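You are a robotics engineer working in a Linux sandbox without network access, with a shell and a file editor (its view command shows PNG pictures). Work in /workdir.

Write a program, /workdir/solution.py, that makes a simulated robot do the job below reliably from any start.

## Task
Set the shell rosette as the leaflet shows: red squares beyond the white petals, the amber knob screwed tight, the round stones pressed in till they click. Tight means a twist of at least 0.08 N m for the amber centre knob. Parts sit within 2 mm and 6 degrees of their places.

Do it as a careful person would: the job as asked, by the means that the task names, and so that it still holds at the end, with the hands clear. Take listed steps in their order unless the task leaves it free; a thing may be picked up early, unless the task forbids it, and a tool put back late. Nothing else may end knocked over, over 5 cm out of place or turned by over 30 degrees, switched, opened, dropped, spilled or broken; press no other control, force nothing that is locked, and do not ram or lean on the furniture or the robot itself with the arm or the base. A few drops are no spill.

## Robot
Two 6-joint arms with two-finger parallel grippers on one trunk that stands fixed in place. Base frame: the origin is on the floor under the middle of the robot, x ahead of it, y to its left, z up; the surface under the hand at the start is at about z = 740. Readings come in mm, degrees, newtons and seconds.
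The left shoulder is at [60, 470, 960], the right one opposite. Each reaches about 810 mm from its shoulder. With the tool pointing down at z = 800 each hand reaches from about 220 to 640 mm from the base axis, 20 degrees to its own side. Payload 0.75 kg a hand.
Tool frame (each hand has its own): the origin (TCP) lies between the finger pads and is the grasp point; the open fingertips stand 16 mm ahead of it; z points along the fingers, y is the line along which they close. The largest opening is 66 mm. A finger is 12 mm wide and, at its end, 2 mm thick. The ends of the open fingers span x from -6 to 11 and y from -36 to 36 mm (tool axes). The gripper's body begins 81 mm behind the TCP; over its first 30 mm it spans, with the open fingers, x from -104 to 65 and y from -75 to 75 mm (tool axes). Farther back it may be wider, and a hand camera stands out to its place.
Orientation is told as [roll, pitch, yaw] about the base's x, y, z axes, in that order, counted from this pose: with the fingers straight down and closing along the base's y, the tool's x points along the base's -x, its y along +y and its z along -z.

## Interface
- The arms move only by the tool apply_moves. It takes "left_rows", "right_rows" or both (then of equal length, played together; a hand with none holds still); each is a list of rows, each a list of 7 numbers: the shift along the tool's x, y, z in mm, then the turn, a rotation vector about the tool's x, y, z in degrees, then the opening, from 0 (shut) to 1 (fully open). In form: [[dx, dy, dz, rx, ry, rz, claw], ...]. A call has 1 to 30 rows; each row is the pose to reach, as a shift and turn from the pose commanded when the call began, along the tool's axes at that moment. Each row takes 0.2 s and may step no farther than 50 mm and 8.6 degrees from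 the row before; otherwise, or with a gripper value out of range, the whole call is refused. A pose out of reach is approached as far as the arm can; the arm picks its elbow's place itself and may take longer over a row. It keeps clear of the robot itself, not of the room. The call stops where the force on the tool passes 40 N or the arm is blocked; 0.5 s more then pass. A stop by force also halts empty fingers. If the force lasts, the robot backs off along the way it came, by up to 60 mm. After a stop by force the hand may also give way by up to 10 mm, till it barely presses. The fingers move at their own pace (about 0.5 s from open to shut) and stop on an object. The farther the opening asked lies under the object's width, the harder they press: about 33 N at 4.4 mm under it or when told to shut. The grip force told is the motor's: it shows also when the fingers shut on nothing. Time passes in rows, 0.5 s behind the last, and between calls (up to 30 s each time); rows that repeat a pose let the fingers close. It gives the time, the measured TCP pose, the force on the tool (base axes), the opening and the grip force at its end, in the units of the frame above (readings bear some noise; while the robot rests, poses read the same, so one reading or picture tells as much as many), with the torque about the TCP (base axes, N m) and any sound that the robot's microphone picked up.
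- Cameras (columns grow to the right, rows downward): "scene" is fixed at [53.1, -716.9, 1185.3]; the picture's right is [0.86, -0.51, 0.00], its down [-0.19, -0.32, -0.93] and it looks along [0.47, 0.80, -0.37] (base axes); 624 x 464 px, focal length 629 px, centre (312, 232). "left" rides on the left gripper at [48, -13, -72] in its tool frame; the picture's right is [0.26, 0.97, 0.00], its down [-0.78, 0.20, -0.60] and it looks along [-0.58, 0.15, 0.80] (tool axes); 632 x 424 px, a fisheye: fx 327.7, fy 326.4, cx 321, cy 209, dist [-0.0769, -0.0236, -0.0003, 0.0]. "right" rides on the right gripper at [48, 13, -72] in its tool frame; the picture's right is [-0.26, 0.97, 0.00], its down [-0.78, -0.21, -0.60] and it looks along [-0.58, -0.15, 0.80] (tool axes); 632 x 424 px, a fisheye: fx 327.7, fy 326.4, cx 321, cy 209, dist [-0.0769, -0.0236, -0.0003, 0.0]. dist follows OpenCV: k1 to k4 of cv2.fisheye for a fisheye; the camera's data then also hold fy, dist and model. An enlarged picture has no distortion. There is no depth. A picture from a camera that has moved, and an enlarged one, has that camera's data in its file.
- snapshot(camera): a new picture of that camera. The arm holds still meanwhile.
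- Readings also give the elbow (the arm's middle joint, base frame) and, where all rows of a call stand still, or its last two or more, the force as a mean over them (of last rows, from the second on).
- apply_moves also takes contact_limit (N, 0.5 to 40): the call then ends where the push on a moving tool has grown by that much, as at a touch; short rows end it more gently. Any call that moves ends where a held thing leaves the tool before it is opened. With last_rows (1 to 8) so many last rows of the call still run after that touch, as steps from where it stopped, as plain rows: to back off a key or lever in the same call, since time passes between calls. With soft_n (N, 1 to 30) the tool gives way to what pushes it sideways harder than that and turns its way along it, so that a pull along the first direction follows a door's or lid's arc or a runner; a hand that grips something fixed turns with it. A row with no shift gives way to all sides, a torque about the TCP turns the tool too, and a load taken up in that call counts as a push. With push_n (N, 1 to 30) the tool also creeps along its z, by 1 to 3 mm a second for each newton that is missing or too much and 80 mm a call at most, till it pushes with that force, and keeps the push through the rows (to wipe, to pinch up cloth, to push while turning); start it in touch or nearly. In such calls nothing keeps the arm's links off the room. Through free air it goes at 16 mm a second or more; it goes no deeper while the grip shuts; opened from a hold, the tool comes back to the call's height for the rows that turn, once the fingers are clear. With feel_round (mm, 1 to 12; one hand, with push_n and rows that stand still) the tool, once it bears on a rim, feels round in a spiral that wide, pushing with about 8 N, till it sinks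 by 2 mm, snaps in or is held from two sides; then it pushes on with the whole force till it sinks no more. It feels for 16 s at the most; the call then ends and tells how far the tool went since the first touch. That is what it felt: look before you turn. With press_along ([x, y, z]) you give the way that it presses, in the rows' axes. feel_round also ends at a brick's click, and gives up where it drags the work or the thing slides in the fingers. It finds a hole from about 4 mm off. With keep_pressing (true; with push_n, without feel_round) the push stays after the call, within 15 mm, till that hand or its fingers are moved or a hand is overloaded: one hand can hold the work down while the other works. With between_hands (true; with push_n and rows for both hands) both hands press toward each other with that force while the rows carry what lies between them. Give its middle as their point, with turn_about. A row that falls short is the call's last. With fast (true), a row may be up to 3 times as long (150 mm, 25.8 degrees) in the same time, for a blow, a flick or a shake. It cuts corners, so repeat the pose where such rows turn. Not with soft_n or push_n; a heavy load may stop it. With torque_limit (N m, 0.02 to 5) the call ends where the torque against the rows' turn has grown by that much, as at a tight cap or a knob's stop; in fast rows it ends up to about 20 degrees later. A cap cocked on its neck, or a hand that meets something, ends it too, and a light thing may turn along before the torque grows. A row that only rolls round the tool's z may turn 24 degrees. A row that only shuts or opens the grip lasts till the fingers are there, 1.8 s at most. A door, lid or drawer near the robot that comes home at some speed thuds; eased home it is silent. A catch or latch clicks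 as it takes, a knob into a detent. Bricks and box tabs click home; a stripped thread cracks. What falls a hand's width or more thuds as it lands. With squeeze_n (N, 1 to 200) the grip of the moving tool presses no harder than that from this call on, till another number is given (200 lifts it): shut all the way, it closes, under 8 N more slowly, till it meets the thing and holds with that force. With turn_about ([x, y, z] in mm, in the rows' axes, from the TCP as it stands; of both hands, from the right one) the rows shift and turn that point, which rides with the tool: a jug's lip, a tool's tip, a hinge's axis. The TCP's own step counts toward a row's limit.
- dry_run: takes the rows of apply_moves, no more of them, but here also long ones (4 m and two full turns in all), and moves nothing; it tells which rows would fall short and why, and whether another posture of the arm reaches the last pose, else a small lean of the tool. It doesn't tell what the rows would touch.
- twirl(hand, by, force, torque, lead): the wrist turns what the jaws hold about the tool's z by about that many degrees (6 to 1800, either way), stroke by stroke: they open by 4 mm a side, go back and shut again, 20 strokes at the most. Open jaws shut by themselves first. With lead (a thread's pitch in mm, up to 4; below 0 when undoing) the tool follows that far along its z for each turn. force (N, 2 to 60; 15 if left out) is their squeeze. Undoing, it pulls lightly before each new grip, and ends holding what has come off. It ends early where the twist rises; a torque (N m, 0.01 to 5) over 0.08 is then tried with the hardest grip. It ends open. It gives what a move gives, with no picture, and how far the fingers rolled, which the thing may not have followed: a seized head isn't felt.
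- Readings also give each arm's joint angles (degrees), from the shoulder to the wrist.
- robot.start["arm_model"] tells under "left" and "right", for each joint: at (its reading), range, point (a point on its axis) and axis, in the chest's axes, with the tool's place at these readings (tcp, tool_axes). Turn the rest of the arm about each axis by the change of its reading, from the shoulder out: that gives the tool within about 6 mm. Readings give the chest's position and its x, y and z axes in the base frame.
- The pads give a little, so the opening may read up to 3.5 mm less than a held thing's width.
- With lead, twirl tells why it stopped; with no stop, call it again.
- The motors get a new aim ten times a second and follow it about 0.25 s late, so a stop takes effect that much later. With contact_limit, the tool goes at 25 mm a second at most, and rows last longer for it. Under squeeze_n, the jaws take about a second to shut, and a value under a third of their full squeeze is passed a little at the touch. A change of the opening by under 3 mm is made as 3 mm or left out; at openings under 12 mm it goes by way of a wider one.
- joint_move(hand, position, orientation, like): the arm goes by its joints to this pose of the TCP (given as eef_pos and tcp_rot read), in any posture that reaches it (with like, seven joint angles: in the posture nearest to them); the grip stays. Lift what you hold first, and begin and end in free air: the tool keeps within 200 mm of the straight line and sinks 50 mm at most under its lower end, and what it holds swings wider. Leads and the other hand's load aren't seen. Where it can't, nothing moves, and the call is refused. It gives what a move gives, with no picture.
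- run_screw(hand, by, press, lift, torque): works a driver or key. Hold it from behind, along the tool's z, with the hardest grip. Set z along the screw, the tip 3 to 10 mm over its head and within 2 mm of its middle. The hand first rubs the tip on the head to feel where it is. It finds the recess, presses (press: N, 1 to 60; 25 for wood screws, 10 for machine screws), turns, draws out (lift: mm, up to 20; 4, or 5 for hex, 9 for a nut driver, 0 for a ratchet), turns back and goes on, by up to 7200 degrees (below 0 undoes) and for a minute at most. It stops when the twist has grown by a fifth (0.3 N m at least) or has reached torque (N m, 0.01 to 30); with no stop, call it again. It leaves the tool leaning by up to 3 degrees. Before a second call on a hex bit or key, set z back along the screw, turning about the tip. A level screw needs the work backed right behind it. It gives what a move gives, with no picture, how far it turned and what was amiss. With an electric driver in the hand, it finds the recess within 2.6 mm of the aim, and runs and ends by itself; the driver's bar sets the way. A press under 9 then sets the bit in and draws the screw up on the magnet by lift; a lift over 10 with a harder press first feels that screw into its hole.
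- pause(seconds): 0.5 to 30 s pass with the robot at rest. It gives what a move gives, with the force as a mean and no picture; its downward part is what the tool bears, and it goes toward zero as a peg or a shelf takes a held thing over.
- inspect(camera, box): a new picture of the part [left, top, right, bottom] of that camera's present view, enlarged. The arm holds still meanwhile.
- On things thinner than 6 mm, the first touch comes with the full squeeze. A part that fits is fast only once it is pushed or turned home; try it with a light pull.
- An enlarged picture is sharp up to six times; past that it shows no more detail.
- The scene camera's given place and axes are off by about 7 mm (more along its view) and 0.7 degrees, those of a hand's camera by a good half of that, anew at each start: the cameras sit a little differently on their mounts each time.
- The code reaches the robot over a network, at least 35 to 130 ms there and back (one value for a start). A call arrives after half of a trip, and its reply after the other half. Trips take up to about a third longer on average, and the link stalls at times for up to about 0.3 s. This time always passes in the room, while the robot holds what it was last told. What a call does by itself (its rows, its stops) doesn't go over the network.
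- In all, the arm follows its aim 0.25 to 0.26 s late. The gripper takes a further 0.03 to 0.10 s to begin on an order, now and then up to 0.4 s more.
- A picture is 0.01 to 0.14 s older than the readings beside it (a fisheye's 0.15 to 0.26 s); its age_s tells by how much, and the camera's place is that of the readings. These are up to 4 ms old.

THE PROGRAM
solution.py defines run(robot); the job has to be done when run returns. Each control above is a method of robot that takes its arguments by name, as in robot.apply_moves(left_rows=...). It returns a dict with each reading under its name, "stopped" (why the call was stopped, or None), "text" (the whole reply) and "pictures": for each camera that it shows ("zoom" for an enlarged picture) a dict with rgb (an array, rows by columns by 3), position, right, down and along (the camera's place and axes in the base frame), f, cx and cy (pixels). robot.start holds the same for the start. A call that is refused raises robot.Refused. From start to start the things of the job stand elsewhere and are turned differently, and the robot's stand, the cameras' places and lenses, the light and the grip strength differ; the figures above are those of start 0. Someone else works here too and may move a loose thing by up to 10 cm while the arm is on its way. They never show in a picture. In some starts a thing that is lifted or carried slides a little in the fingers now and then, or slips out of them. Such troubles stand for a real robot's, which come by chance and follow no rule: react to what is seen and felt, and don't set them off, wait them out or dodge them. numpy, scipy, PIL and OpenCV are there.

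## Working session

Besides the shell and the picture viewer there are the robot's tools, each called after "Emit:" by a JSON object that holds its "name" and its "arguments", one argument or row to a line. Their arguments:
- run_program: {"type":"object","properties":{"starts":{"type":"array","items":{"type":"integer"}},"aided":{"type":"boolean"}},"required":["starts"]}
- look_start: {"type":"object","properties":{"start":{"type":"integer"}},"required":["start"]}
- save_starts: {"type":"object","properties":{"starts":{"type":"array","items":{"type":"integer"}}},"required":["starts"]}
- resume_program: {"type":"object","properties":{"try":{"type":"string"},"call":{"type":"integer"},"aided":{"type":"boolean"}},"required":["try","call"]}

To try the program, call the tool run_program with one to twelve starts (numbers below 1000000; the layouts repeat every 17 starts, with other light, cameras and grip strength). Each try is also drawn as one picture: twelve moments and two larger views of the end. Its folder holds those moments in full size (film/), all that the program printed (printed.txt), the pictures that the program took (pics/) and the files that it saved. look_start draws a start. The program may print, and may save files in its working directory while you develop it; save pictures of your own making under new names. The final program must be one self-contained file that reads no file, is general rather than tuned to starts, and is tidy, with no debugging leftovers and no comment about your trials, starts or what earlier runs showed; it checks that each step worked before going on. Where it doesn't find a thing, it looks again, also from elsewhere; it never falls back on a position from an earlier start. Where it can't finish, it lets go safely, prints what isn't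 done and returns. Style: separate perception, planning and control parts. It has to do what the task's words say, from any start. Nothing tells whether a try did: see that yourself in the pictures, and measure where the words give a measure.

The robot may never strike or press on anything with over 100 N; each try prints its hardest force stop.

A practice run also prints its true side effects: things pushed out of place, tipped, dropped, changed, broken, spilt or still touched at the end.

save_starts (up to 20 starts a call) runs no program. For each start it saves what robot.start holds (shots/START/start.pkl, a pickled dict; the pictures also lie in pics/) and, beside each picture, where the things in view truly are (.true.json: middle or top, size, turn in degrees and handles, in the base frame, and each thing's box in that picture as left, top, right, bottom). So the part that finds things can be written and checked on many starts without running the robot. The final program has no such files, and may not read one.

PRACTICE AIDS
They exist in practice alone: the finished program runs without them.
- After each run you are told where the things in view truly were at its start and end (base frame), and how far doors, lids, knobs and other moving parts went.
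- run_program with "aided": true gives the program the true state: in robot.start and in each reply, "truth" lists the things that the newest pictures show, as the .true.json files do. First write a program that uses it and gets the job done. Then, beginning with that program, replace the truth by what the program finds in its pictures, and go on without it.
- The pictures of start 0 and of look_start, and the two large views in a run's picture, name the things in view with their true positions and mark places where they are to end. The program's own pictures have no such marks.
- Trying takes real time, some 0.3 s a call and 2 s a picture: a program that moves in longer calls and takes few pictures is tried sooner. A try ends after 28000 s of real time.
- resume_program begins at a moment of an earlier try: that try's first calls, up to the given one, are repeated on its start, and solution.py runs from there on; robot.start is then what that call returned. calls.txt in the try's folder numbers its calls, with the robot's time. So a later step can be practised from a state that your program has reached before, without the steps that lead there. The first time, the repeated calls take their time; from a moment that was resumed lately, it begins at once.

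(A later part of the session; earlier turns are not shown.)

View /workdir/tmp/a.png

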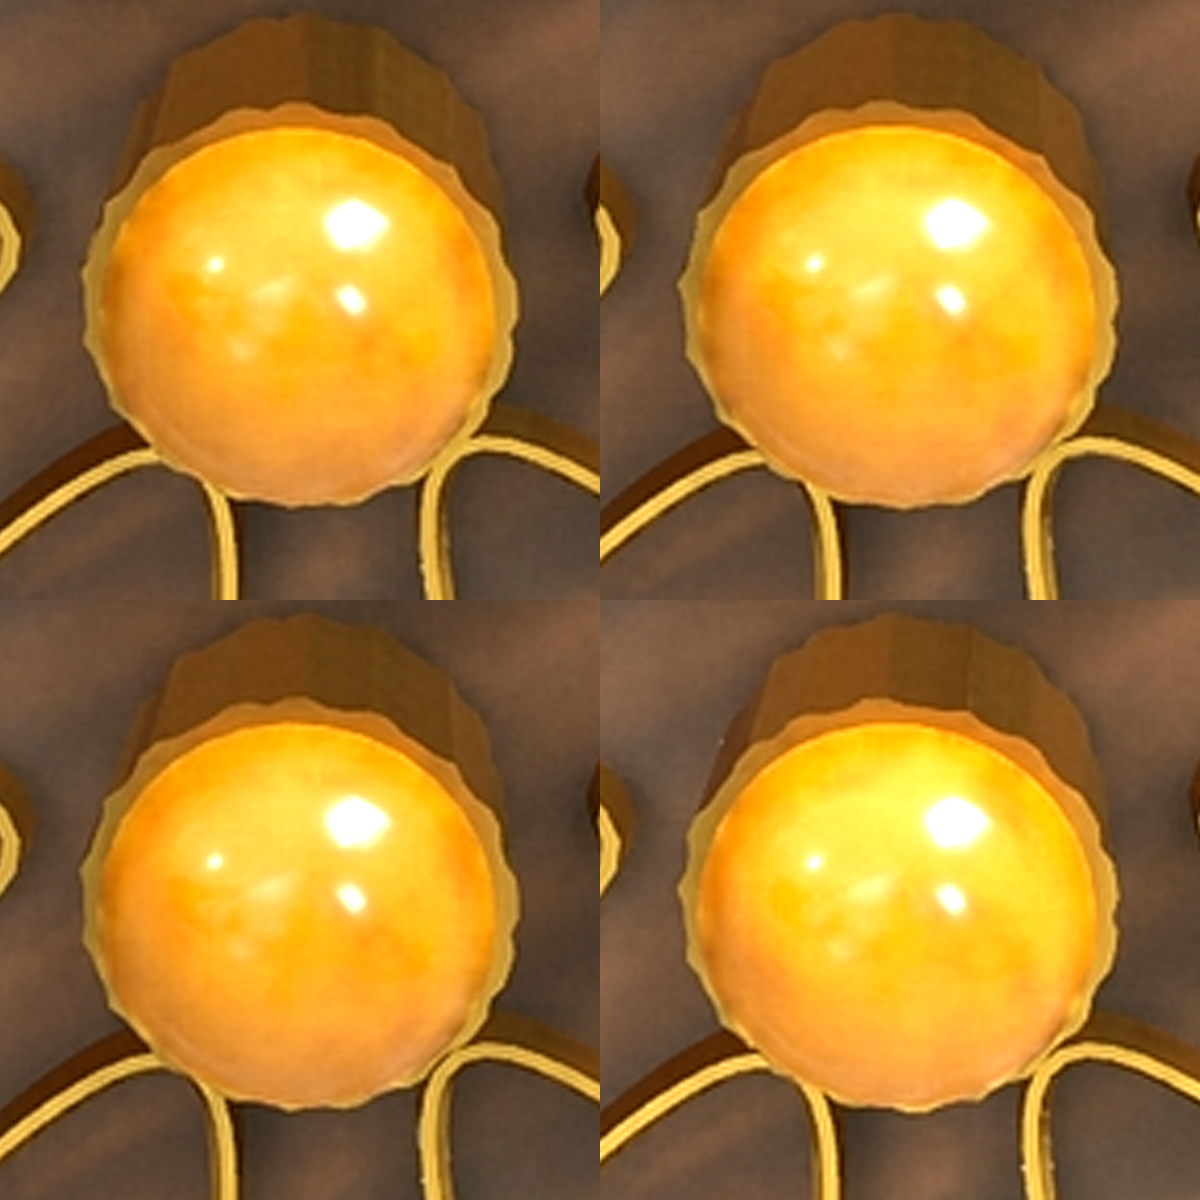

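```bash
cd /workdir; ls; wc -l src/*; cat src/h_hands.py
```

```text
dev
pics
runs
shots
solution.py
src
start0
tmp
      0 src/__pycache__
    149 src/a_geometry.py
    147 src/b_models.py
    204 src/c_plaque.py
    342 src/d_parts.py
    412 src/e_planning.py
    242 src/f_control.py
    242 src/g_scout.py
    292 src/h_hands.py
    185 src/i_job.py
   2215 total
from g_scout import *
# ======================================================================================
# Handling: picking, putting down, seating, screwing, pressing and dragging
# ======================================================================================


class Hands:
    """Carries out single moves, and checks each of them."""

    HOVER, STROKE, TIGHT = 24.0, 156.0, 0.19
    DITHER = np.array([0, 0, 1, 1, 1, 1])[:, None] * about(2, 90.0 * np.arange(6))[..., 0]

    def __init__(self, scout):
        self.scout, self.bench = scout, scout.bench

    def hover(self, arm, tool):
        """Goes to a place just above a tool pose."""
        goal = shifted(tool, self.HOVER * EZ)
        if arm.load is None:
            arm.opening = FULL_GAP
        if not self.scout.travel(arm, arm.joints_for(goal), 16) or norm(arm.miss(goal)) > 25:
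            raise Setback("the arm was stopped on its way" + " or lost its load" * (arm.load is not None))

    def rise(self, arm):
        return arm.glide(shifted(arm.pose(), self.HOVER * EZ))

    def close_on(self, arm, tool, width, spare=SPARE):
        """Comes down round a thing and grips it."""
        arm.opening = width + spare
        arm.glide(shifted(tool, 12 * EZ))
        arm.settle(shifted(tool, 12 * EZ), 1.8, 6, tries=2)
        arm.settle(tool, 0.9, 1.4)
        if norm(arm.miss(tool)) > 3.5:
            raise Setback("the fingers don't get down round their aim")
        arm.grip(0)
        trace("shut", arm.gap(), width, arm.miss(tool))
        if not max(width - 5.5, 1.5) < arm.gap() < width + 2.5:
            raise Setback("the fingers didn't close as they should")

    def let_go(self, arm, spare=SPARE):
        """Eases off, opens the fingers a little, and takes them clear."""
        arm.push(0 * EZ)
        arm.grip(arm.gap() + 1.5 + spare)
        if arm.load is not None:
            arm.load.part.held, arm.load = False, None
        self.rise(arm)

    def approach(self, move):
        """Hovers over a loose part, and sees exactly where it lies."""
        arm, part = move.arm, move.part
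        self.hover(arm, part.pose @ move.grasp)
        view = arm.look(part.place + CUBE * part.shape.radius, 4)
        pose, share = refit_part(view, part.colour, part.pose, np.diag([0.02, 0.02, 0.3, 4, 4, 0.02]),
                                 self.bench.floor(part.place))
        trace("pick refit", offset(part.pose, pose), share)
        if share < 0.35 or part.shape.apart(part.pose, pose) > 6:
            raise Setback(f"{part} doesn't lie as it was seen")
        part.lies_at(frame(part.pose[:3, :3], pose[:3, 3]) if part.shape.folds > 4 else pose)

    def topple(self, move, stroke):
        """Nudges a stone that lies on its side with the shut fingertips, so that it tips onto its sole."""
        arm, part = move.arm, move.part
        self.approach(move)
        tool = part.pose @ move.grasp
        arm.grip(0)
        arm.glide(shifted(tool, 10 * EZ))
        arm.settle(tool, 1.5, 1.8)
        trace("topple from", arm.miss(tool))
        arm.glide(shifted(tool, stroke), 5)
        trace("topple to", arm.miss(shifted(tool, stroke)))
        part.place, part.pose = part.place + 0.7 * stroke, None
        self.rise(arm)

    def pick(self, move):
        arm, part = move.arm, move.part
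        self.approach(move)
        self.close_on(arm, part.pose @ move.grasp, move.width)
        move.grasp = inv(part.pose) @ arm.pose()
        move.grasp[:3, 3] += move.grasp[:3, 1] * centring(part.shape, move.grasp)
        arm.load, part.held = move, True
        if not self.rise(arm):
            raise Setback(f"{part} slipped from the fingers")

    def look_at_load(self, move, points=np.zeros((0, 3))):
        """A picture of the held part, and the part's corners; its place in the fingers is brought up to date."""
        arm, part = move.arm, move.part
        view = arm.look(np.vstack([put(arm.pose() @ inv(move.grasp), part.shape.corners), points]), 12)
        guess, axes = view.tool @ inv(move.grasp), np.kron(np.eye(2), view.tool[:3, :3])
        pose, share = refit_part(view, part.colour, guess, axes @ np.diag([0.02, 0.5, 0.05, 2, 0.01, 1]) @ axes.T)
        if part.shape.folds > 4:
            pose = pose @ frame(about(2, rotvec(inv(pose) @ guess)[2]))
        trace("in hand", axes.T @ offset(guess, pose), share)
        if share > 0.35:
            move.grasp = inv(pose) @ view.tool
        elif move.seat is not None:
            raise Setback(f"{part} sits badly in the fingers")
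        return view, put(pose, part.shape.corners)

    def put_down(self, move):
        arm, part = move.arm, move.part
        self.hover(arm, move.drop)
        self.look_at_load(move)
        lowest = min(put(move.drop @ inv(move.grasp), part.shape.corners)[:, 2].min(),
                     put(move.drop, hand_points(move.width))[:, 2].min())
        tool = shifted(move.drop, (MAT_Z - lowest) * EZ)
        arm.glide(shifted(tool, 4 * EZ), 6)
        for _ in range(2):
            if arm.miss(tool)[2] > 1.2:
                arm.lower(arm.miss(tool)[2] + 1)
        trace("down", arm.miss(tool))
        part.place, part.pose = put(arm.pose() @ inv(move.grasp), part.shape.middle), None
        self.let_go(arm)

    def insert(self, move):
        """Brings the held part into its setting, or the knob on its stud; gives the tool's pose with it home."""
        arm, part, bench = move.arm, move.part, self.bench
        entry = STUD_HEIGHT if part.shape is KNOB else RIM_HEIGHT
        self.hover(arm, bench.plaque @ move.seat @ move.grasp)
        for aside in self.DITHER:
            view, body = self.look_at_load(move, put(bench.plaque @ move.seat, CUBE * [42, 42, 0]))
            plaque = self.scout.check_plaque(view, [body])
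            tool = frame((bench.plaque @ move.seat)[:3, :3], (plaque @ move.seat)[:3, 3] + aside) @ move.grasp
            if not np.isfinite(grasp_costs(bench, arm, part, tool[None], move.width - 4, -3.5, 8)[0]):
                raise Setback(f"{part} can't be set as it is held")
            if arm.miss(tool)[2] > entry + 9:
                arm.glide(shifted(tool, (entry + 5) * EZ))
            arm.settle(shifted(tool, (entry - 1.5) * EZ), 0.6, 3, rise=5.5)
            arm.lower(arm.miss(tool)[2] - entry + RIM_HEIGHT + 2)
            trace("lowered", arm.miss(tool), arm.value("ft_force")[2], tool)
            if arm.miss(tool)[2] > entry - 2.5:
                arm.bear_down(tool, 4)
                trace("pushed", arm.miss(tool), arm.value("ft_force")[2], tool)
            if arm.gap() < move.width - 6:
                raise Setback(f"{part} slipped from the fingers")
            if arm.miss(tool)[2] < entry - 1.3:
                return tool
            arm.glide(shifted(tool, (entry + 6) * EZ))
        raise Setback(f"{part} doesn't go in")

    def set_stone(self, move):
        """Sets the held stone; a round one is pushed in while the fingers still keep it straight."""
        arm, part = move.arm, move.part
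        clicks, snaps = arm.link.clicks, part.shape is ROUND
        tool = self.insert(move)
        for force in (8, 13) * snaps:
            if arm.link.clicks == clicks:
                arm.bear_down(tool, force)
                trace("held press", force, arm.miss(tool), arm.value("ft_force")[2])
        part.seat, part.presses = move.seat, 0
        part.lies_at(self.bench.plaque @ part.seat)
        self.let_go(arm, SPARE - 4)
        part.fast = snaps and arm.link.clicks > clicks

    def check_stone(self, part, view):
        """Makes sure that a stone sits in its setting; one that doesn't counts as loose again."""
        if not sits_well(view, part.colour, self.scout.check_plaque(view) @ part.seat):
            part.seat, part.pose, part.fast = None, None, False
            raise Setback(f"{part} doesn't sit in its setting")

    def press(self, move):
        """Presses on a stone with the shut fingertips: a round one till it clicks, others lightly home."""
        arm, part = move.arm, move.part
        self.hover(arm, part.pose @ move.grasp)
        self.check_stone(part, arm.look(put(part.pose, CUBE * [42, 42, 8]), 4))
        clicks, snaps, highest = arm.link.clicks, part.shape is ROUND, 0
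        part.presses += 1
        arm.grip(0)
        for aside in self.DITHER[part.presses::2]:
            tool = shifted(part.pose @ move.grasp, 2 * aside)
            arm.glide(shifted(tool, 7 * EZ))
            arm.settle(tool, 1.0, 3.5, rise=6)
            arm.lower(arm.miss(tool)[2] + 1)
            trace("touch", arm.miss(tool), arm.value("ft_force")[2], tool)
            highest = max(highest, arm.miss(tool)[2])
            for force in (10, 16, 21) if snaps else (5,):
                free = arm.bear_down(tool, force)
                trace("press", force, arm.miss(tool), arm.value("ft_force")[2], tool)
                home = arm.link.clicks > clicks if snaps else arm.miss(tool)[2] < 1.8
                if home or not free or norm(arm.miss(tool)[:2]) > 5:
                    break
            arm.push(0 * EZ)
            if home:
                break
        self.rise(arm)
        part.fast = arm.link.clicks > clicks if snaps else home
        if not part.fast:
            if part.presses > 1 + snaps or highest > 3.6:
                part.seat, part.pose = None, None
            raise Setback(f"{part} doesn't go home")

    def start_knob(self, move):
        """Puts the knob on its stud and gives it its first turn."""
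        arm, twins = move.arm, move.seat @ KNOB.twins
        rolls = arm.joints_for(self.bench.plaque @ twins @ move.grasp)[:, 5]
        move.seat = twins[np.abs(rolls + self.STROKE - 10).argmin()]
        self.insert(move)
        move.part.seat = move.seat
        move.part.lies_at(self.bench.plaque @ move.seat)
        self.turn_knob(arm, self.STROKE)

    def twist(self, arm):
        """The torque against screwing in, with the wrist's own friction (about 0.05 N m) in it."""
        return arm.value("moment")[2]

    def turn_knob(self, arm, roll, force=5.5):
        """One stroke; bearing down keeps the plaque from turning along. True if the twist has ended it."""
        arm.push(-force * EZ)
        for angle in np.linspace(arm.joints()[5], roll, 4)[1:]:
            stiff = not arm.roll(angle, torque_limit=0.15 if roll > 0 else 0.6) or self.twist(arm) > self.TIGHT
            trace("stroke", arm.joints()[5], self.twist(arm) * 1000, arm.gap(), arm.value("ft_force"), arm.value("eef_pos"))
            if stiff:
                break
        self.let_go(arm)
        return stiff

    def take_knob(self, arm, knob, roll):
        """Grips the knob on its stud with the wrist at an angle; gives how high it still stands."""
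        self.hover(arm, knob_grip(self.bench, arm, roll))
        view = arm.look(put(self.bench.plaque, CUBE * [48, 48, 8]), 4)
        height = knob_height(view, self.scout.check_plaque(view))
        if height is None:
            self.bench.lose(knob)
            raise Setback("the knob doesn't stand on its stud")
        self.close_on(arm, knob_grip(self.bench, arm, roll), KNOB_WIDTH)
        return height

    def tighten(self, arm):
        """Turns the gripped knob on in small steps; True once it has borne the full twist."""
        arm.push(-9 * EZ)
        start, hits = arm.joints()[5], 0
        for step in range(1, 12):
            if not arm.roll(start + 3 * step):
                break
            hits += self.twist(arm) > self.TIGHT
            trace("tighten", arm.joints()[5], self.twist(arm) * 1000, arm.gap())
            if hits == 2:
                break
        self.let_go(arm)
        return hits == 2

    def screw(self, arm, knob):
        """Screws the knob down, stroke by stroke, and tightens it."""
        for _ in range(12):
            height = self.take_knob(arm, knob, -self.STROKE)
            if self.turn_knob(arm, self.STROKE, 8 if height < 2.2 else 5.5):
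                height = self.take_knob(arm, knob, 0)
                if self.tighten(arm):
                    if height < 2.8:
                        knob.fast = True
                        return
                    self.take_knob(arm, knob, self.STROKE)
                    self.turn_knob(arm, -self.STROKE)
        raise Setback("the knob doesn't come tight")

    def drag(self, move, shift):
        """Slides the plaque over the mat, by its knob or its stud."""
        arm, bench = move.arm, self.bench
        self.hover(arm, bench.plaque @ move.grasp)
        self.scout.check_plaque(arm.look(put(bench.plaque, CUBE * [55, 55, 0]), 4))
        tool = bench.plaque @ move.grasp
        self.close_on(arm, tool, move.width, SPARE - 3)
        before = arm.miss(tool)
        goal = shifted(tool, before * [1, 1, 0] + shift)
        if arm.glide(goal) and norm(arm.miss(goal)[:2]) > 3:
            arm.glide(shifted(goal, np.clip(-arm.miss(goal), -15, 15) * [1, 1, 0]))
        arm.push(0 * EZ)
        trace("dragged", arm.miss(shifted(tool, shift)), arm.gap(), arm.value("ft_force"))
        bench.move_plaque(shifted(bench.plaque, (arm.miss(tool) - before) * [1, 1, 0]))
        self.let_go(arm, SPARE - 3)
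        arm.grip(FULL_GAP)
        self.scout.check_plaque(arm.look(put(bench.plaque, CUBE * [55, 55, 0]), 4))

    def stand_clear(self, arm):
        """After a setback: frees the hand, and puts down what it still holds."""
        move = arm.load
        if move is not None and arm.gap() < move.width - 7:
            move.part.place = put(arm.pose(), TIP)
            move.part.place[2] = MAT_Z
            self.bench.lose(move.part)
            arm.load = move = None
        low = self.bench.room(arm.pose(), arm.points()) < 10
        if move is None:
            if low:
                self.let_go(arm, SPARE - 4)
            return
        if low:
            self.rise(arm)
        self.scout.find_plaque(arm)
        move.seat, move.drop = None, plan_drop(self.bench, move)
        if move.drop is None:
            raise GiveUp("there is no room to put a part down")
        self.put_down(move)wc: src/__pycache__: Is a directory
```

```bash
cd /workdir; cat src/i_job.py; cat src/g_scout.py
```

```text
from h_hands import *
# ======================================================================================
# The job: what comes next
# ======================================================================================


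class Job:
    """Works through the leaflet's steps, one move at a time, on what is known of the bench."""

    TEAMS = {"amber": ("amber", "white", "pink"), "white": ("white", "pink"), "pink": ("pink",),
             "teal": ("teal",), "red": ("red", "blue"), "blue": ("blue",)}
    MOST_STEPS, MOST_SETBACKS = 200, 45

    def __init__(self, robot):
        link = Link(robot)
        self.arms, self.bench = [Arm(link, name) for name in ("left", "right")], Bench()
        self.scout = Scout(self.arms, self.bench)
        self.hands = Hands(self.scout)
        self.done = False

    def unfastened(self, most_presses=99):
        return [part for part in self.bench.parts if part.seat is not None and not part.fast and part.presses < most_presses]

    def work(self):
        setbacks, shaken = 0, False
        for _ in range(self.MOST_STEPS):
            try:
                if shaken:
                    self.recover()
                    shaken = False
                self.step()
            except Setback as setback:
                print(f"Setback: {setback}.")
                trace("SETBACK", setback)
                setbacks, shaken = setbacks + 1, True
            if self.done or setbacks > self.MOST_SETBACKS:
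                return

    def recover(self):
        """Frees the hand, and looks again at the plaque and for parts that have gone missing."""
        scout, bench = self.scout, self.bench
        if scout.active is not None:
            self.hands.stand_clear(scout.active)
        view, _ = scout.find_plaque(scout.nearest_arm(bench.plaque[:3, 3]))
        scout.take_stock([view])
        while bench.lost:
            scout.look_around(bench.lost.pop())

    def step(self):
        bench = self.bench
        colours = [colour for colour in SHAPES if bench.free_seats(colour)]
        strays = [part for part in bench.loose() if bench.off_plaque(part.place) < -5 and part.tries < 12]
        checkpoint(self.scout)
        if strays:
            part = min(strays, key=self.effort)
            self.carry(part, bench.free_seats(part.colour) * (part.colour in colours[:1] and len(strays) == 1))
        elif self.unfastened(4):
            self.fasten(self.unfastened(4)[0])
        elif colours:
            part = min(bench.loose(colours[0]), key=self.effort, default=None)
            if part is None:
                self.scout.search(colours[0])
            elif self.in_reach([part] if part.stranded else [p for p in bench.loose(*self.TEAMS[part.colour]) if not p.stranded]):
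                self.carry(part, bench.free_seats(part.colour))
        elif norm(bench.home - bench.plaque[:3, 3]) < 20 or not self.slide(bench.home - bench.plaque[:3, 3]):
            self.look_over()

    def effort(self, part):
        """Parts that have given trouble come last, and those lying close to the hand first."""
        hand = (self.scout.active or self.arms[0]).pose()[:3, 3]
        return 300 * part.tries + norm(part.place - hand) * (not part.stranded)

    def in_reach(self, parts):
        """True if the plaque lies well for these parts; else one move is made to get it there."""
        bench = self.bench
        shift = plan_station(bench, self.arms, parts)
        if not shift.any():
            return True
        trace("station", shift)
        in_the_way = [part for part in bench.loose() if part.tries < 3 and bench.off_plaque(part.place) > 0
                      and swept_distance(bench, shift, part.place) < part.shape.radius + 4]
        if in_the_way:
            self.carry(min(in_the_way, key=self.effort), [], shift)
            return False
        return not self.slide(shift)

    def slide(self, shift):
        """Drags the plaque by a shift, or by as much of it as one arm can; False if none can."""
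        knob = next((part for part in self.bench.parts if part.seat is not None and part.shape is KNOB), None)
        for share in (1, 0.8, 0.6, 0.4):
            move = plan_drag(self.bench, self.arms, share * shift, knob)
            if move is not None and share * norm(shift) > 5:
                trace("==== drag", share * shift, move.arm.name, angle_between(move.grasp[:3, 2], -EZ))
                self.hands.drag(move, share * shift)
                return True
        return False

    def carry(self, part, seats, swept=np.zeros(3)):
        """Takes a part to one of some seats or a stage nearer to it; without seats, out of the way."""
        bench = self.bench
        trace("====", part.colour, part.place, part.tries, len(seats))
        part.tries += 1
        sure = self.scout.measure(part)
        if part.pose is None:
            part.doubts += 1
            if part.doubts > 1:
                bench.lose(part)
                bench.phantoms.append(part)
            raise Setback(f"it isn't clear how {part} lies")
        part.doubts = 0
        if sure and seats and part.shape is not KNOB and abs(part.pose[2, 2]) < 0.15 and part.tries % 5:
            move, stroke = plan_topple(bench, self.arms, part)
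            if move is not None:
                trace("plan topple", move.arm.name, angle_between((part.pose @ move.grasp)[:3, 2], -EZ))
                return self.hands.topple(move, stroke)
            sure = part.shape is not PETAL
        move = plan_move(bench, self.arms, part, seats, swept) if sure and part.tries % 6 else None
        if move is None and sure and seats and not part.stranded:
            part.stranded = True
            return
        move = move or plan_move(bench, self.arms, part, [], swept, roughly=True)
        if move is None:
            neighbours = [other for other in bench.loose() if other is not part and other.tries <= part.tries
                          and norm(other.place - part.place) < 60]
            if not neighbours:
                raise Setback(f"there is no way to grip {part}")
            return self.carry(min(neighbours, key=lambda other: norm(other.place - part.place)), [])
        trace("plan", move.arm.name, move.seat is not None, "tilt", angle_between((part.pose @ move.grasp)[:3, 2], -EZ),
              angle_between((move.drop if move.seat is None else bench.plaque @ move.seat @ move.grasp)[:3, 2], -EZ))
        self.hands.pick(move)
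        if move.seat is None:
            self.hands.put_down(move)
        elif part.shape is KNOB:
            self.hands.start_knob(move)
        else:
            self.hands.set_stone(move)

    def fasten(self, part):
        """Screws the knob tight, or presses a stone home."""
        if part.shape is KNOB:
            if self.in_reach([]):
                centre = self.bench.plaque[:3, 3]
                self.hands.screw(min(self.arms, key=lambda arm: norm(centre - arm.kinematics.shoulder)), part)
            return
        move = plan_touch(self.bench, self.arms, part, put(part.pose, part.shape.height * EZ))
        if move is not None:
            trace("==== press", move.arm.name, angle_between(move.grasp[:3, 2], -EZ))
            self.hands.press(move)
        elif self.in_reach([]):
            part.presses += 1
            raise Setback(f"{part} can't be reached to press it")

    def look_over(self):
        """The last look at the whole rosette; whatever seems amiss is checked from close by."""
        scout = self.scout
        view, plaque = scout.find_plaque(scout.nearest_arm(self.bench.plaque[:3, 3]))
        for part in self.bench.parts:
            if part.shape is not KNOB and not sits_well(view, part.colour, plaque @ part.seat):
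                arm = scout.nearest_arm(part.place)
                scout.face(arm, part.place, [135, 170], 14)
                self.hands.check_stone(part, arm.look(put(part.pose, CUBE * [42, 42, 8]), 4))
        self.done = True

    def finish(self):
        """Lets go, takes the hands clear, and tells what is left to do."""
        for arm in sorted(self.arms, key=lambda arm: arm is not self.scout.active):
            try:
                self.hands.stand_clear(arm)
            except (Setback, GiveUp):
                self.hands.let_go(arm)
            self.scout.park(arm)
        missing = [f"{len(self.bench.free_seats(colour))} {colour} to set" for colour in SHAPES if self.bench.free_seats(colour)]
        missing += [f"{part} to fasten" for part in self.unfastened()]
        print("The rosette is set." if self.done and not missing else "Not done: " + (", ".join(missing) or "the last check") + ".")


def run(robot):
    job = Job(robot)
    try:
        job.scout.survey()
        job.work()
    except (Setback, GiveUp) as reason:
        print(f"Stopping: {reason}.")
    finally:
        job.finish()
from f_control import *
# ======================================================================================
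# Looking about: moves made for the sake of a picture
# ======================================================================================


class Scout:
    """Carries the hand cameras about and keeps the picture of the bench up to date."""

    def __init__(self, arms, bench):
        self.arms, self.bench = arms, bench
        self.active = None

    def travel(self, arm, joints, margin):
        """Takes an arm to a posture, after the other one has made room; False if it was stopped."""
        if self.active not in (arm, None):
            self.park(self.active)
        self.active = arm
        for pace in (40, 20, 20):
            if (arm.adrift() or not arm.synced) and self.bench.room(arm.pose(), arm.points()) > 5:
                trace("sync", arm.synced, arm.aim - arm.read())
                arm.sync()
            if arm.follow(route(self.bench, arm, joints, arm.points(), margin), pace if arm.load is None else 20):
                if not arm.adrift():
                    return True
            elif arm.load is None:
                arm.glide(shifted(arm.pose(), 25 * EZ))
            else:
                break
        return False

    def park(self, arm):
        self.active = arm
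        home = frame(tool_axes(-10 * arm.side), [290, 480 * arm.side, 930])
        self.travel(arm, arm.joints_for(home), 50)
        self.active = None

    def nearest_arm(self, place):
        return min(self.arms, key=lambda arm: norm(place - arm.kinematics.shoulder) - 60 * (arm is self.active))

    def face(self, arm, target, distances, margin, wish=lambda joints, lines: 6 * lines[:, 2], least_steep=0.5):
        """Goes to the best viewpoint on a target; wish(joints, lines) adds to their costs."""
        joints, lines, costs = viewpoints(self.bench, arm, target, distances, margin, least_steep)
        if not len(joints):
            return False
        if arm.load is None:
            arm.opening = FULL_GAP
        return self.travel(arm, joints[np.argmin(costs + wish(joints, lines))], min(margin, 60))

    def trace_rims(self, view, guess, extra=()):
        """The plaque's pose in a camera's frame, near a guess, or None. Extra parts may hide some rims."""
        bodies = [put(part.seat, part.shape.corners) for part in self.bench.parts if part.seat is not None]
        covers = [put(guess, np.c_[body[:, :2], np.maximum(body[:, 2], 0)]) for body in bodies]
        covers += [put(inv(view.pose), body) for body in extra]
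        local = trace_plaque(view, guess, covers, self.bench.charted and angle_between((view.pose @ guess)[:3, 2], EZ) < 0.1)
        upright = local is not None and angle_between((view.pose @ local)[:3, 2], EZ) < (4 if self.bench.charted else 12)
        return local if upright else None

    def sight_plaque(self, arm, sure, extra=()):
        """A picture of the plaque from where the arm is, and its pose in that camera (or None)."""
        guess = self.bench.plaque
        if sure:
            view = arm.look(put(guess, RIM), 20)
            local = self.trace_rims(view, inv(view.pose) @ guess, extra)
            if local is not None:
                return view, local
        view = arm.look()
        scales = (1,) if sure or self.bench.charted else (0.9, 0.95, 1, 1.05, 1.1)
        for reach in (40, 140):
            local = search_plaque(view, inv(view.pose) @ guess, reach, range(-30, 30, 3), scales)
            if local is not None:
                rough = view.pose @ local
                close = arm.look(put(rough, RIM), 25)
                local = search_plaque(close, inv(close.pose) @ rough, 15, (-2, 0, 2), (0.97, 1, 1.03))
                local = None if local is None else self.trace_rims(close, local, extra)
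                if local is not None:
                    return close, local
        return view, None

    def calibrate_arms(self):
        """Looks at the plaque from many sides with each arm, and fits the arms' errors to that."""
        sightings, views, bench = [], [], self.bench
        for arm in self.arms:
            arm.sync()
            self.park(arm)
        for arm in self.arms:
            visited, own = [], []

            def wish(joints, lines):
                novelty = np.min([norm((joints - q) * [3, 2, 2, 1.5, 1.5, 0.6]) for q in visited or [999]], 0)
                return -novelty / 15 if own else 8 * lines[:, 2] - np.minimum(novelty, 80) / 15

            while len(own) < 10 and len(visited) < 20:
                distances, margin = ([170, 220], 50) if own else ([280], 90)
                self.face(arm, bench.plaque[:3, 3], distances, margin, wish, 0.65)
                visited.append(arm.joints())
                view, local = self.sight_plaque(arm, len(own) >= 2)
                if local is not None:
                    own.append(view)
                    sightings.append((arm, view.read, local))
                    calibrate(self.arms, sightings)
                    view.refresh()
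                    bench.plaque = flat_pose(view.pose @ local, RIM_Z)
            if len(own) < 5:
                raise GiveUp(f"the {arm.name} hand's camera doesn't find the plaque")
            for view in own:
                view.refresh()
            arm.mat = mat_colour(own, bench.plaque)
            edges = []
            self.face(arm, bench.plaque[:3, 3] + [-90, 140 * arm.side, -25], [170], 40, lambda _, lines: lines[:, 2])
            for gap in (12, 40, FULL_GAP):
                arm.grip(gap)
                edges.append(finger_edges(arm.look(put(arm.pose(), [[0, y * (gap / 2 + 8), 5] for y in (-1, 1)]))))
            arm.finger_edges = [np.vstack(values) for values in zip(*edges)]
            calibrate(self.arms, sightings)
            trace("calibrated", arm.name, len(own), len(visited), arm.errors)
            for x, y in (-170, 50), (-130, 240), (40, 280):
                if self.face(arm, np.r_[bench.plaque[:2, 3] + [x, y * arm.side], MAT_Z], [270], 70):
                    views.append(arm.look())
            views += own
        for view in views:
            view.refresh()
        bench.plaque = flat_pose(own[-1].pose @ sightings[-1][2], RIM_Z)
        return views

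    def survey(self):
        """Calibrates the arms, and finds the plaque, the mat, the leaflet and the parts."""
        views, bench = self.calibrate_arms(), self.bench
        places, tints = chart(views)
        bench.mat, bench.mat_half = find_mat(places, tints, bench.plaque)
        bench.leaflet, bench.leaflet_half = find_leaflet(places, tints, bench.mat, bench.mat_half)
        bench.home, bench.charted = bench.plaque[:3, 3].copy(), True
        self.take_stock([view for view in views if view.focal < 300], False)

    def take_stock(self, views, on_plaque=True):
        """Adds the parts that these pictures show and that aren't known yet."""
        bench, groups = self.bench, []
        spots = [spot for view in views for spot in spot_parts(view, bench.plaque)]
        for colour, place, worth in sorted(spots, key=lambda spot: -spot[2]):
            known = [part for part in bench.parts + bench.phantoms if part.colour == colour]
            if (bench.off_leaflet(place) < 0 or bench.off_mat(place) > 160 or not on_plaque and bench.off_plaque(place) < 0
                    or any(norm(part.place - place) < 20 for part in known)):
                continue
            group = next((g for g in groups if g[0].colour == colour and norm(g[0].place - place) < 22), None)
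            if group is None:
                groups.append([Part(colour, place), worth])
            else:
                group[1] += worth
        for part, _ in sorted(groups, key=lambda group: -group[1]):
            if len(bench.loose(part.colour)) < len(bench.free_seats(part.colour)):
                bench.parts.append(part)
                trace("stock", part.colour, part.place)

    def look_around(self, spot):
        arm = self.nearest_arm(spot)
        if self.face(arm, spot, [230, 270], 60):
            self.take_stock([arm.look()])

    def search(self, colour):
        """Looks all over the bench for a missing part."""
        bench = self.bench
        x, y = grid([-170, -20, 130], [-340, -170, 0, 170, 340])
        for spot in sorted(put(bench.mat, np.c_[x, y, 0 * x]), key=bench.off_plaque):
            self.look_around(spot)
            if bench.loose(colour):
                return
        bench.phantoms = []
        raise Setback(f"the next {colour} {SHAPES[colour].name} is nowhere to be seen")

    def check_plaque(self, view, extra=()):
        """The plaque's pose as one picture has it; the bench is brought up to date."""
        guess = inv(view.pose) @ self.bench.plaque
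        local = self.trace_rims(view, guess, extra)
        if local is None:
            guess = search_plaque(view, guess, 16, range(-12, 13, 3), (1,))
            local = None if guess is None else self.trace_rims(view, guess, extra)
        if local is None:
            raise Setback("the plaque isn't where it was seen")
        trace("plaque", offset(self.bench.plaque, view.pose @ local))
        self.bench.move_plaque(flat_pose(view.pose @ local, RIM_Z))
        return view.pose @ local

    def find_plaque(self, arm):
        """Looks for the plaque from above, wherever it may have got to; gives the picture and its pose there."""
        bench, used = self.bench, []

        def wish(joints, lines):
            return 5 * lines[:, 2] - np.minimum(np.min([norm(joints - q) for q in used or [999]], 0), 60) / 15

        for distance in (190, 240, 280, 280):
            self.face(arm, bench.plaque[:3, 3], [distance], distance / 4, wish)
            used.append(arm.joints())
            view, local = self.sight_plaque(arm, len(used) == 1)
            if local is not None:
                seen = max(view.pose @ local @ frame(about(2, np.array([0, 60, -60, 120, -120, 180]))),
                           key=lambda pose: sum(shows_colour(view, part.colour, pose @ part.seat)
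                                                for part in bench.parts if part.seat is not None))
                pose = flat_pose(seen, RIM_Z)
                trace("found plaque", offset(bench.plaque, pose))
                if norm((pose - bench.plaque)[:3, 3]) > 15:
                    bench.home += (pose - bench.plaque)[:3, 3]
                bench.move_plaque(pose)
                return view, seen
        raise Setback("the plaque is nowhere to be seen")

    def measure(self, part):
        """Finds out from close by how a loose part lies; False if it has to stay a guess, or unknown."""
        bench, arm = self.bench, self.nearest_arm(part.place)
        part.pose, views, used = None, [], []

        def wish(joints, lines):
            slant = np.abs(angle_between(lines, -EZ) - 38) / 6
            novelty = np.min([angle_between(lines, line) for line in used] or [90], 0)
            before = np.array([part.place - share * lines for share in (25, 45, 70)])
            clear = np.minimum(bench.off_ground(before), bench.off_parts(before, part)).min(0)
            return slant - np.minimum(novelty, 60) / 12 + 3 * (clear < 8) + part.tries * np.sin(part.tries * joints[:, 5])

        for _ in range(4):
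            if not self.face(arm, part.place, [135, 170], 14, wish):
                break
            views.insert(0, arm.look(part.place + CUBE * (part.shape.radius + 4), 4))
            used.append(unit(part.place - views[0].pose[:3, 3]))
            patch = colour_patch(views[0], part.colour, part.place, 35)
            if patch is None:
                trace("measure: no patch")
                if len(views) == 1 and len(used) > 1:
                    bench.lose(part)
                    raise Setback(f"{part} isn't where it was seen")
                views = []
                continue
            pose, share, lead = locate_part(views[:3], part.colour, part.place, bench.levels(part.place),
                                            bench.floor(part.place))
            trace("measure", part.colour, len(views), share, lead, *(() if pose is None else (pose[:3, 3], pose[2, :3], part.shape.lean(pose))))
            if share < 0.45:
                if part.pose is None:
                    part.place = views[0].on_level(patch.mean(0), part.place[2])
                views = views[:int(share > 0.3)]
                continue
            part.lies_at(pose)
            if len(views) > 2 or lead > 0.12 and (len(views) > 1 or part.shape.lean(pose) < 4):
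                return True
        return False
```

```bash
cd /workdir; cat solution.py | head -80; cat dev/t23.py; cat dev/harness.py; ls runs | tail -20; cat runs/033_start25/printed.txt | head -120
```

```text
import sys; sys.path[:0]=['/workdir/src','/workdir/dev']
from harness import *
from i_job import *
def scan(job,arm,steps,size):
    s=arm.joints()[5]; out=[]; a0=arm.aim[5]+arm.errors[5]
    for k in range(1,steps+1):
        arm.roll(a0+size*k); out.append(f'{arm.joints()[5]-s:.1f}:{job.hands.twist(arm):.2f}/{0.2*(arm.aim[5]-arm.read()[5]):.2f}')
    print(' '.join(out)); print('   plaque yaw',arm.link.state['truth'][0]['yaw'])
def run(robot):
    r,job=restore(robot,'029_start25',255)
    knob=next(p for p in job.bench.parts if p.shape is KNOB)
    arm=job.scout.active; arm.sync()
    print('height',job.hands.take_knob(arm,knob,0),heading(job.bench.plaque[:3,0]))
    arm.push(-9*EZ); scan(job,arm,30,-0.7); job.hands.let_go(arm)
    print('height',job.hands.take_knob(arm,knob,0),heading(job.bench.plaque[:3,0]))
    arm.push(-9*EZ); scan(job,arm,40,1); job.hands.let_go(arm)
    print('height',job.hands.take_knob(arm,knob,0),heading(job.bench.plaque[:3,0]))
    arm.push(-9*EZ); scan(job,arm,30,-1); job.hands.let_go(arm)
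    print('height',job.hands.take_knob(arm,knob,0),heading(job.bench.plaque[:3,0]))
    job.hands.let_go(arm)
"""knob seen from above, rectified in the plaque's frame"""
from harness import *
globals().update({k:v for k,v in M.items() if not k.startswith('__')})
offline(); ims=[]
for spec in sys.argv[1:]:
    run,ns=spec.split(':')
    for n in (map(int,ns.split(',')) if ns else [c[0] for c in cases(run,'knob_height')]):
        (v,plaque),_=case(run,'knob_height',n); im=bgr(v); c=v.project(put(plaque,[0,0,12])); r=22*v.focal/norm(v.pose[:3,3]-plaque[:3,3])
        ims.append(np.clip(1.3*cv2.warpAffine(im,np.array([[300/r,0,300-c[0]*300/r],[0,300/r,300-c[1]*300/r]]),(600,600),flags=cv2.INTER_CUBIC),0,255).astype(np.uint8))
while len(ims)%2: ims.append(0*ims[0])
cv2.imwrite('tmp/a.png',np.vstack([np.hstack(ims[i:i+2]) for i in range(0,len(ims),2)]))
"""dev harness: tracing, checkpoints, perception cases and resuming"""
import sys,builtins,os,copy,glob; sys.path[:0]=['/workdir/src','/workdir/dev']
from rec import *
import c_plaque,d_parts,e_planning,f_control,g_scout,h_hands,i_job
MODS=[c_plaque,d_parts,e_planning,f_control,g_scout,h_hands,i_job]; M=vars(i_job)
np.set_printoptions(precision=1,suppress=True,linewidth=170)
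CUR={'setbacks':0,'most':99,'limit':1e9,'t0':time.time(),'live':True}
class Enough(BaseException): pass
def folder(run): return glob.glob(f'/workdir/runs/{run}*')[0]
def fmt(x):
    if isinstance(x,(float,np.floating)): return f'{x:.2f}'
    if isinstance(x,(list,np.ndarray)):
        try: return '['+' '.join(f'{v:.1f}' for v in np.ravel(x))+']'
        except Exception: return str(x)
    return str(x)
def truth_near(p):
    r=CUR['robot']; T=[t for t in (r.log.get(r.n,(0,0,{}))[2].get('truth') or []) if 'plaque' not in t['name']]
    d=lambda t:np.linalg.norm(np.array(t['centre'])[:2]-p[:2]); t=min(T,key=d,default=None)
    return '' if t is None or d(t)>15 else f"TRUE z {t['centre'][2]:.0f} tilt {t['tilt']}"
def trace(*a):
    if a[0] in('seat','touch','press','lowered','pushed'): a=a[:-1]+(truth_near(a[-1][:3,3]) if CUR.get('robot') else '',)
    r=CUR.get('robot'); line=f"{r.n if r else 0:4d} "+' '.join(fmt(x) for x in a)
    if CUR['live']:
        with open('trace.txt','a') as f: f.write(line+'\n')
    elif not CUR.get('quiet'): print(line)
    CUR['setbacks']+=a[0]=='SETBACK'
builtins.trace=trace
def wrap(robot,base=0):
    r=Rec(robot,base); CUR['robot']=r; return r
_init=c_plaque.View.__init__
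def init(s,picture,arm): s.n=CUR['robot'].n; _init(s,picture,arm)
c_plaque.View.__init__=init
class _P(pickle.Pickler):
    def persistent_id(s,o):
        n=type(o).__name__
        if n=='View': return ('view',pickle.dumps({k:v for k,v in vars(o).items() if k not in('rgb','fingers','arm')}))
        return ('shape',o.name) if n=='Shape' else ('link',) if n=='Link' else None
def unpickler(f,where,link=None):
    class U(pickle.Unpickler):
        def persistent_load(s,i):
            if i[0]=='view':
                v=M['View'].__new__(M['View']); vars(v).update(pickle.loads(i[1])); v.rgb=cv2.imread(f'{where}/v/{v.n}.png')[...,::-1].astype(np.float32)
                v.fingers=v.mask(M['put'](M['inv'](v.pose)@v.tool,(p+M['EY']*v.gap/2)*[1,side,1]) for side in(-1,1) for p in M['FINGER_PIECES']); return v
            return link if i[0]=='link' else next(v for v in M['SHAPES'].values() if v.name==i[1])
        def find_class(s,m,name): return M[name] if name in M and m[1]=='_' else super().find_class(m,name)
    return U(f)
def spy(name):
    f=M[name]
    def g(*a,**k):
        if CUR.get('cases',True) and CUR.get('robot') is not None:
            d=CUR.get('dir','.')+'/cases'; os.makedirs(d,exist_ok=True); n=CUR['robot'].n
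            _P(open(f'{d}/{name}_{n}_{len(glob.glob(f"{d}/{name}_{n}_*"))}.pkl','wb')).dump((a,k))
        return f(*a,**k)
    for m in MODS:
        if name in vars(m): setattr(m,name,g)
for name in ('refit_part','locate_part','trace_plaque','sits_well','knob_height','spot_parts'): spy(name)
def case(run,name,n,i=0): d=folder(run); return unpickler(open(f'{d}/cases/{name}_{n}_{i}.pkl','rb'),d).load()
def cases(run,name):
    return sorted(tuple(int(x) for x in f[:-4].split('_')[-2:]) for f in glob.glob(f'{folder(run)}/cases/{name}_[0-9]*'))
def checkpoint(scout,**more):
    if not CUR['live']: return
    r=CUR['robot']; link=scout.arms[0].link
    for a in scout.arms: a.last_read=(None,None)
    os.makedirs('ck',exist_ok=True)
    if not os.path.exists('ck/start.pkl'): pickle.dump(r.start,open('ck/start.pkl','wb'))
    lens=[a.lens for a in scout.arms]
    for a in scout.arms: a.lens=None
    _P(open(f'ck/{r.n}.pkl','wb')).dump(dict(n=r.n,scout=scout,state={k:v for k,v in link.state.items() if k!='pictures'},more=more))
    for a,l in zip(scout.arms,lens): a.lens=l
    done=sum(1+p.fast for p in scout.bench.parts if p.seat is not None)
    CUR['idle']=0 if done!=CUR.get('done') else CUR['idle']+1; CUR['done']=done
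    if CUR['idle']>16 or CUR['setbacks']>CUR['most'] or time.time()-CUR['t0']>CUR['limit']: raise Enough()
builtins.checkpoint=checkpoint
def revive(r,run,n):
    job=M['Job'].__new__(M['Job']); link=M['Link'](r); d=folder(run)
    c=unpickler(open(f'{d}/ck/{n}.pkl','rb'),d,link).load(); start=pickle.load(open(f'{d}/ck/start.pkl','rb'))
    for a in c['scout'].arms: a.lens=start['pictures'][a.name]
    link.state=r.start if 'left_eef_pos' in r.start else c['state']; r.start=start
    for p in c['scout'].bench.parts+c['scout'].bench.phantoms: vars(p).setdefault('stranded',False)
    c['scout'].bench.lost=list(c['scout'].bench.lost) if isinstance(c['scout'].bench.lost,list) else []
    S=c['scout']; job.scout,job.arms,job.bench,job.hands,job.done=S,S.arms,S.bench,M['Hands'](S),False
    return job
def restore(robot,run,n):
    r=wrap(robot,n); return r,revive(r,run,n)
def offline(): CUR.update(live=False,cases=False); np.set_printoptions(precision=2)
def replay(run,n,record=False):
    CUR.update(live=False,cases=record,dir=folder(run)); r=CUR['robot']=Replay(folder(run),n); return revive(r,run,n)
def bgr(v): return np.ascontiguousarray(v.rgb[...,::-1].astype(np.uint8))
def draw(im,v,P,col=(0,255,0)):
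    h=cv2.convexHull(v.project(P).astype(np.float32))[:,0]; cv2.polylines(im,[(h*16).astype(np.int32)],True,col,1,cv2.LINE_AA,4); return im
def go(robot,most=99,limit=1e9,resume=None):
    CUR.update(most=most,limit=limit,t0=time.time(),setbacks=0)
    if resume: r,job=restore(robot,*resume)
    else: r=wrap(robot); job=M['Job'](r)
    try:
        try:
            if not resume: job.scout.survey()
            job.work()
        except (M['Setback'],M['GiveUp']) as e: print('Stopping',e)
        job.finish()
    except Enough: print('enough')
    finally: r.save(); print('real',round(time.time()-CUR['t0']))
028_start2
028_start3
028_start5
028_start7
029_start17
029_start18
029_start19
029_start20
029_start21
029_start23
029_start25
029_start26
029_start27
029_start29
029_start30
029_start31
030_start29
031_start29
032_start25
033_start25
height 0.8445450412509672 6.434308691679228
0.0:-0.09/-0.15 -0.9:-0.14/-0.12 -1.6:-0.11/-0.11 -2.7:-0.13/-0.04 -3.1:-0.10/-0.08 -3.4:-0.20/-0.18 -4.3:-0.07/-0.14 -5.1:-0.15/-0.11 -5.9:-0.17/-0.10 -6.3:-0.13/-0.16 -7.0:-0.12/-0.16 -7.9:-0.17/-0.12 -8.4:-0.19/-0.15 -9.4:-0.11/-0.10 -9.4:-0.19/-0.22 -10.5:-0.17/-0.16 -11.1:-0.21/-0.18 -11.8:-0.16/-0.18 -12.8:-0.08/-0.11 -13.7:-0.05/-0.08 -14.0:-0.13/-0.16 -15.2:-0.02/-0.06 -15.8:-0.07/-0.08 -16.4:-0.04/-0.10 -16.9:-0.06/-0.14 -17.7:-0.14/-0.12 -18.3:-0.14/-0.14 -19.1:-0.15/-0.12 -19.5:-0.16/-0.18 -20.3:-0.14/-0.16
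   plaque yaw -83.0
height 0.6562003320927943 6.821667940738507
0.1:0.09/0.14 1.1:0.10/0.14 2.1:0.15/0.13 2.9:0.19/0.17 3.7:0.20/0.22 5.0:0.19/0.16 6.1:0.23/0.14 6.7:0.25/0.22 7.8:0.24/0.21 8.9:0.26/0.19 9.6:0.28/0.25 10.7:0.23/0.23 12.1:0.22/0.14 12.8:0.19/0.20 14.0:0.20/0.16 14.8:0.20/0.19 16.1:0.16/0.13 16.9:0.21/0.18 18.4:0.12/0.08 19.3:0.19/0.10 20.6:0.04/0.03 21.0:0.14/0.16 22.7:0.06/0.02 22.9:0.14/0.18 24.1:0.11/0.15 25.2:0.13/0.12 26.1:0.17/0.14 27.2:0.12/0.12 27.9:0.18/0.18 29.4:0.14/0.09 30.1:0.20/0.14 31.2:0.17/0.12 31.7:0.23/0.22 32.5:0.25/0.26 33.6:0.23/0.23 34.8:0.27/0.21 35.8:0.27/0.20 36.7:0.23/0.21 38.2:0.11/0.13 39.2:0.11/0.12
   plaque yaw -83.0
height 0.5126882469699012 6.490208082166137
-0.4:-0.16/-0.10 -1.2:-0.15/-0.14 -2.1:-0.16/-0.16 -3.1:-0.19/-0.16 -4.1:-0.15/-0.17 -5.2:-0.14/-0.14 -6.0:-0.16/-0.18 -7.2:-0.15/-0.15 -8.2:-0.16/-0.15 -9.3:-0.13/-0.12 -10.2:-0.13/-0.14 -11.3:-0.16/-0.13 -12.2:-0.13/-0.14 -13.1:-0.15/-0.16 -14.5:-0.12/-0.08 -15.5:-0.14/-0.08 -16.2:-0.18/-0.14 -17.3:-0.17/-0.12 -18.3:-0.11/-0.12 -19.3:-0.12/-0.12 -20.3:-0.12/-0.12 -21.3:-0.08/-0.12 -22.5:-0.07/-0.09 -23.6:-0.11/-0.07 -24.6:-0.05/-0.06 -25.3:-0.04/-0.13 -26.7:-0.10/-0.05 -27.3:-0.11/-0.11 -28.3:-0.07/-0.12 -29.6:-0.01/-0.06
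   plaque yaw -83.0
height 1.16428333813883 6.644547345374576
```

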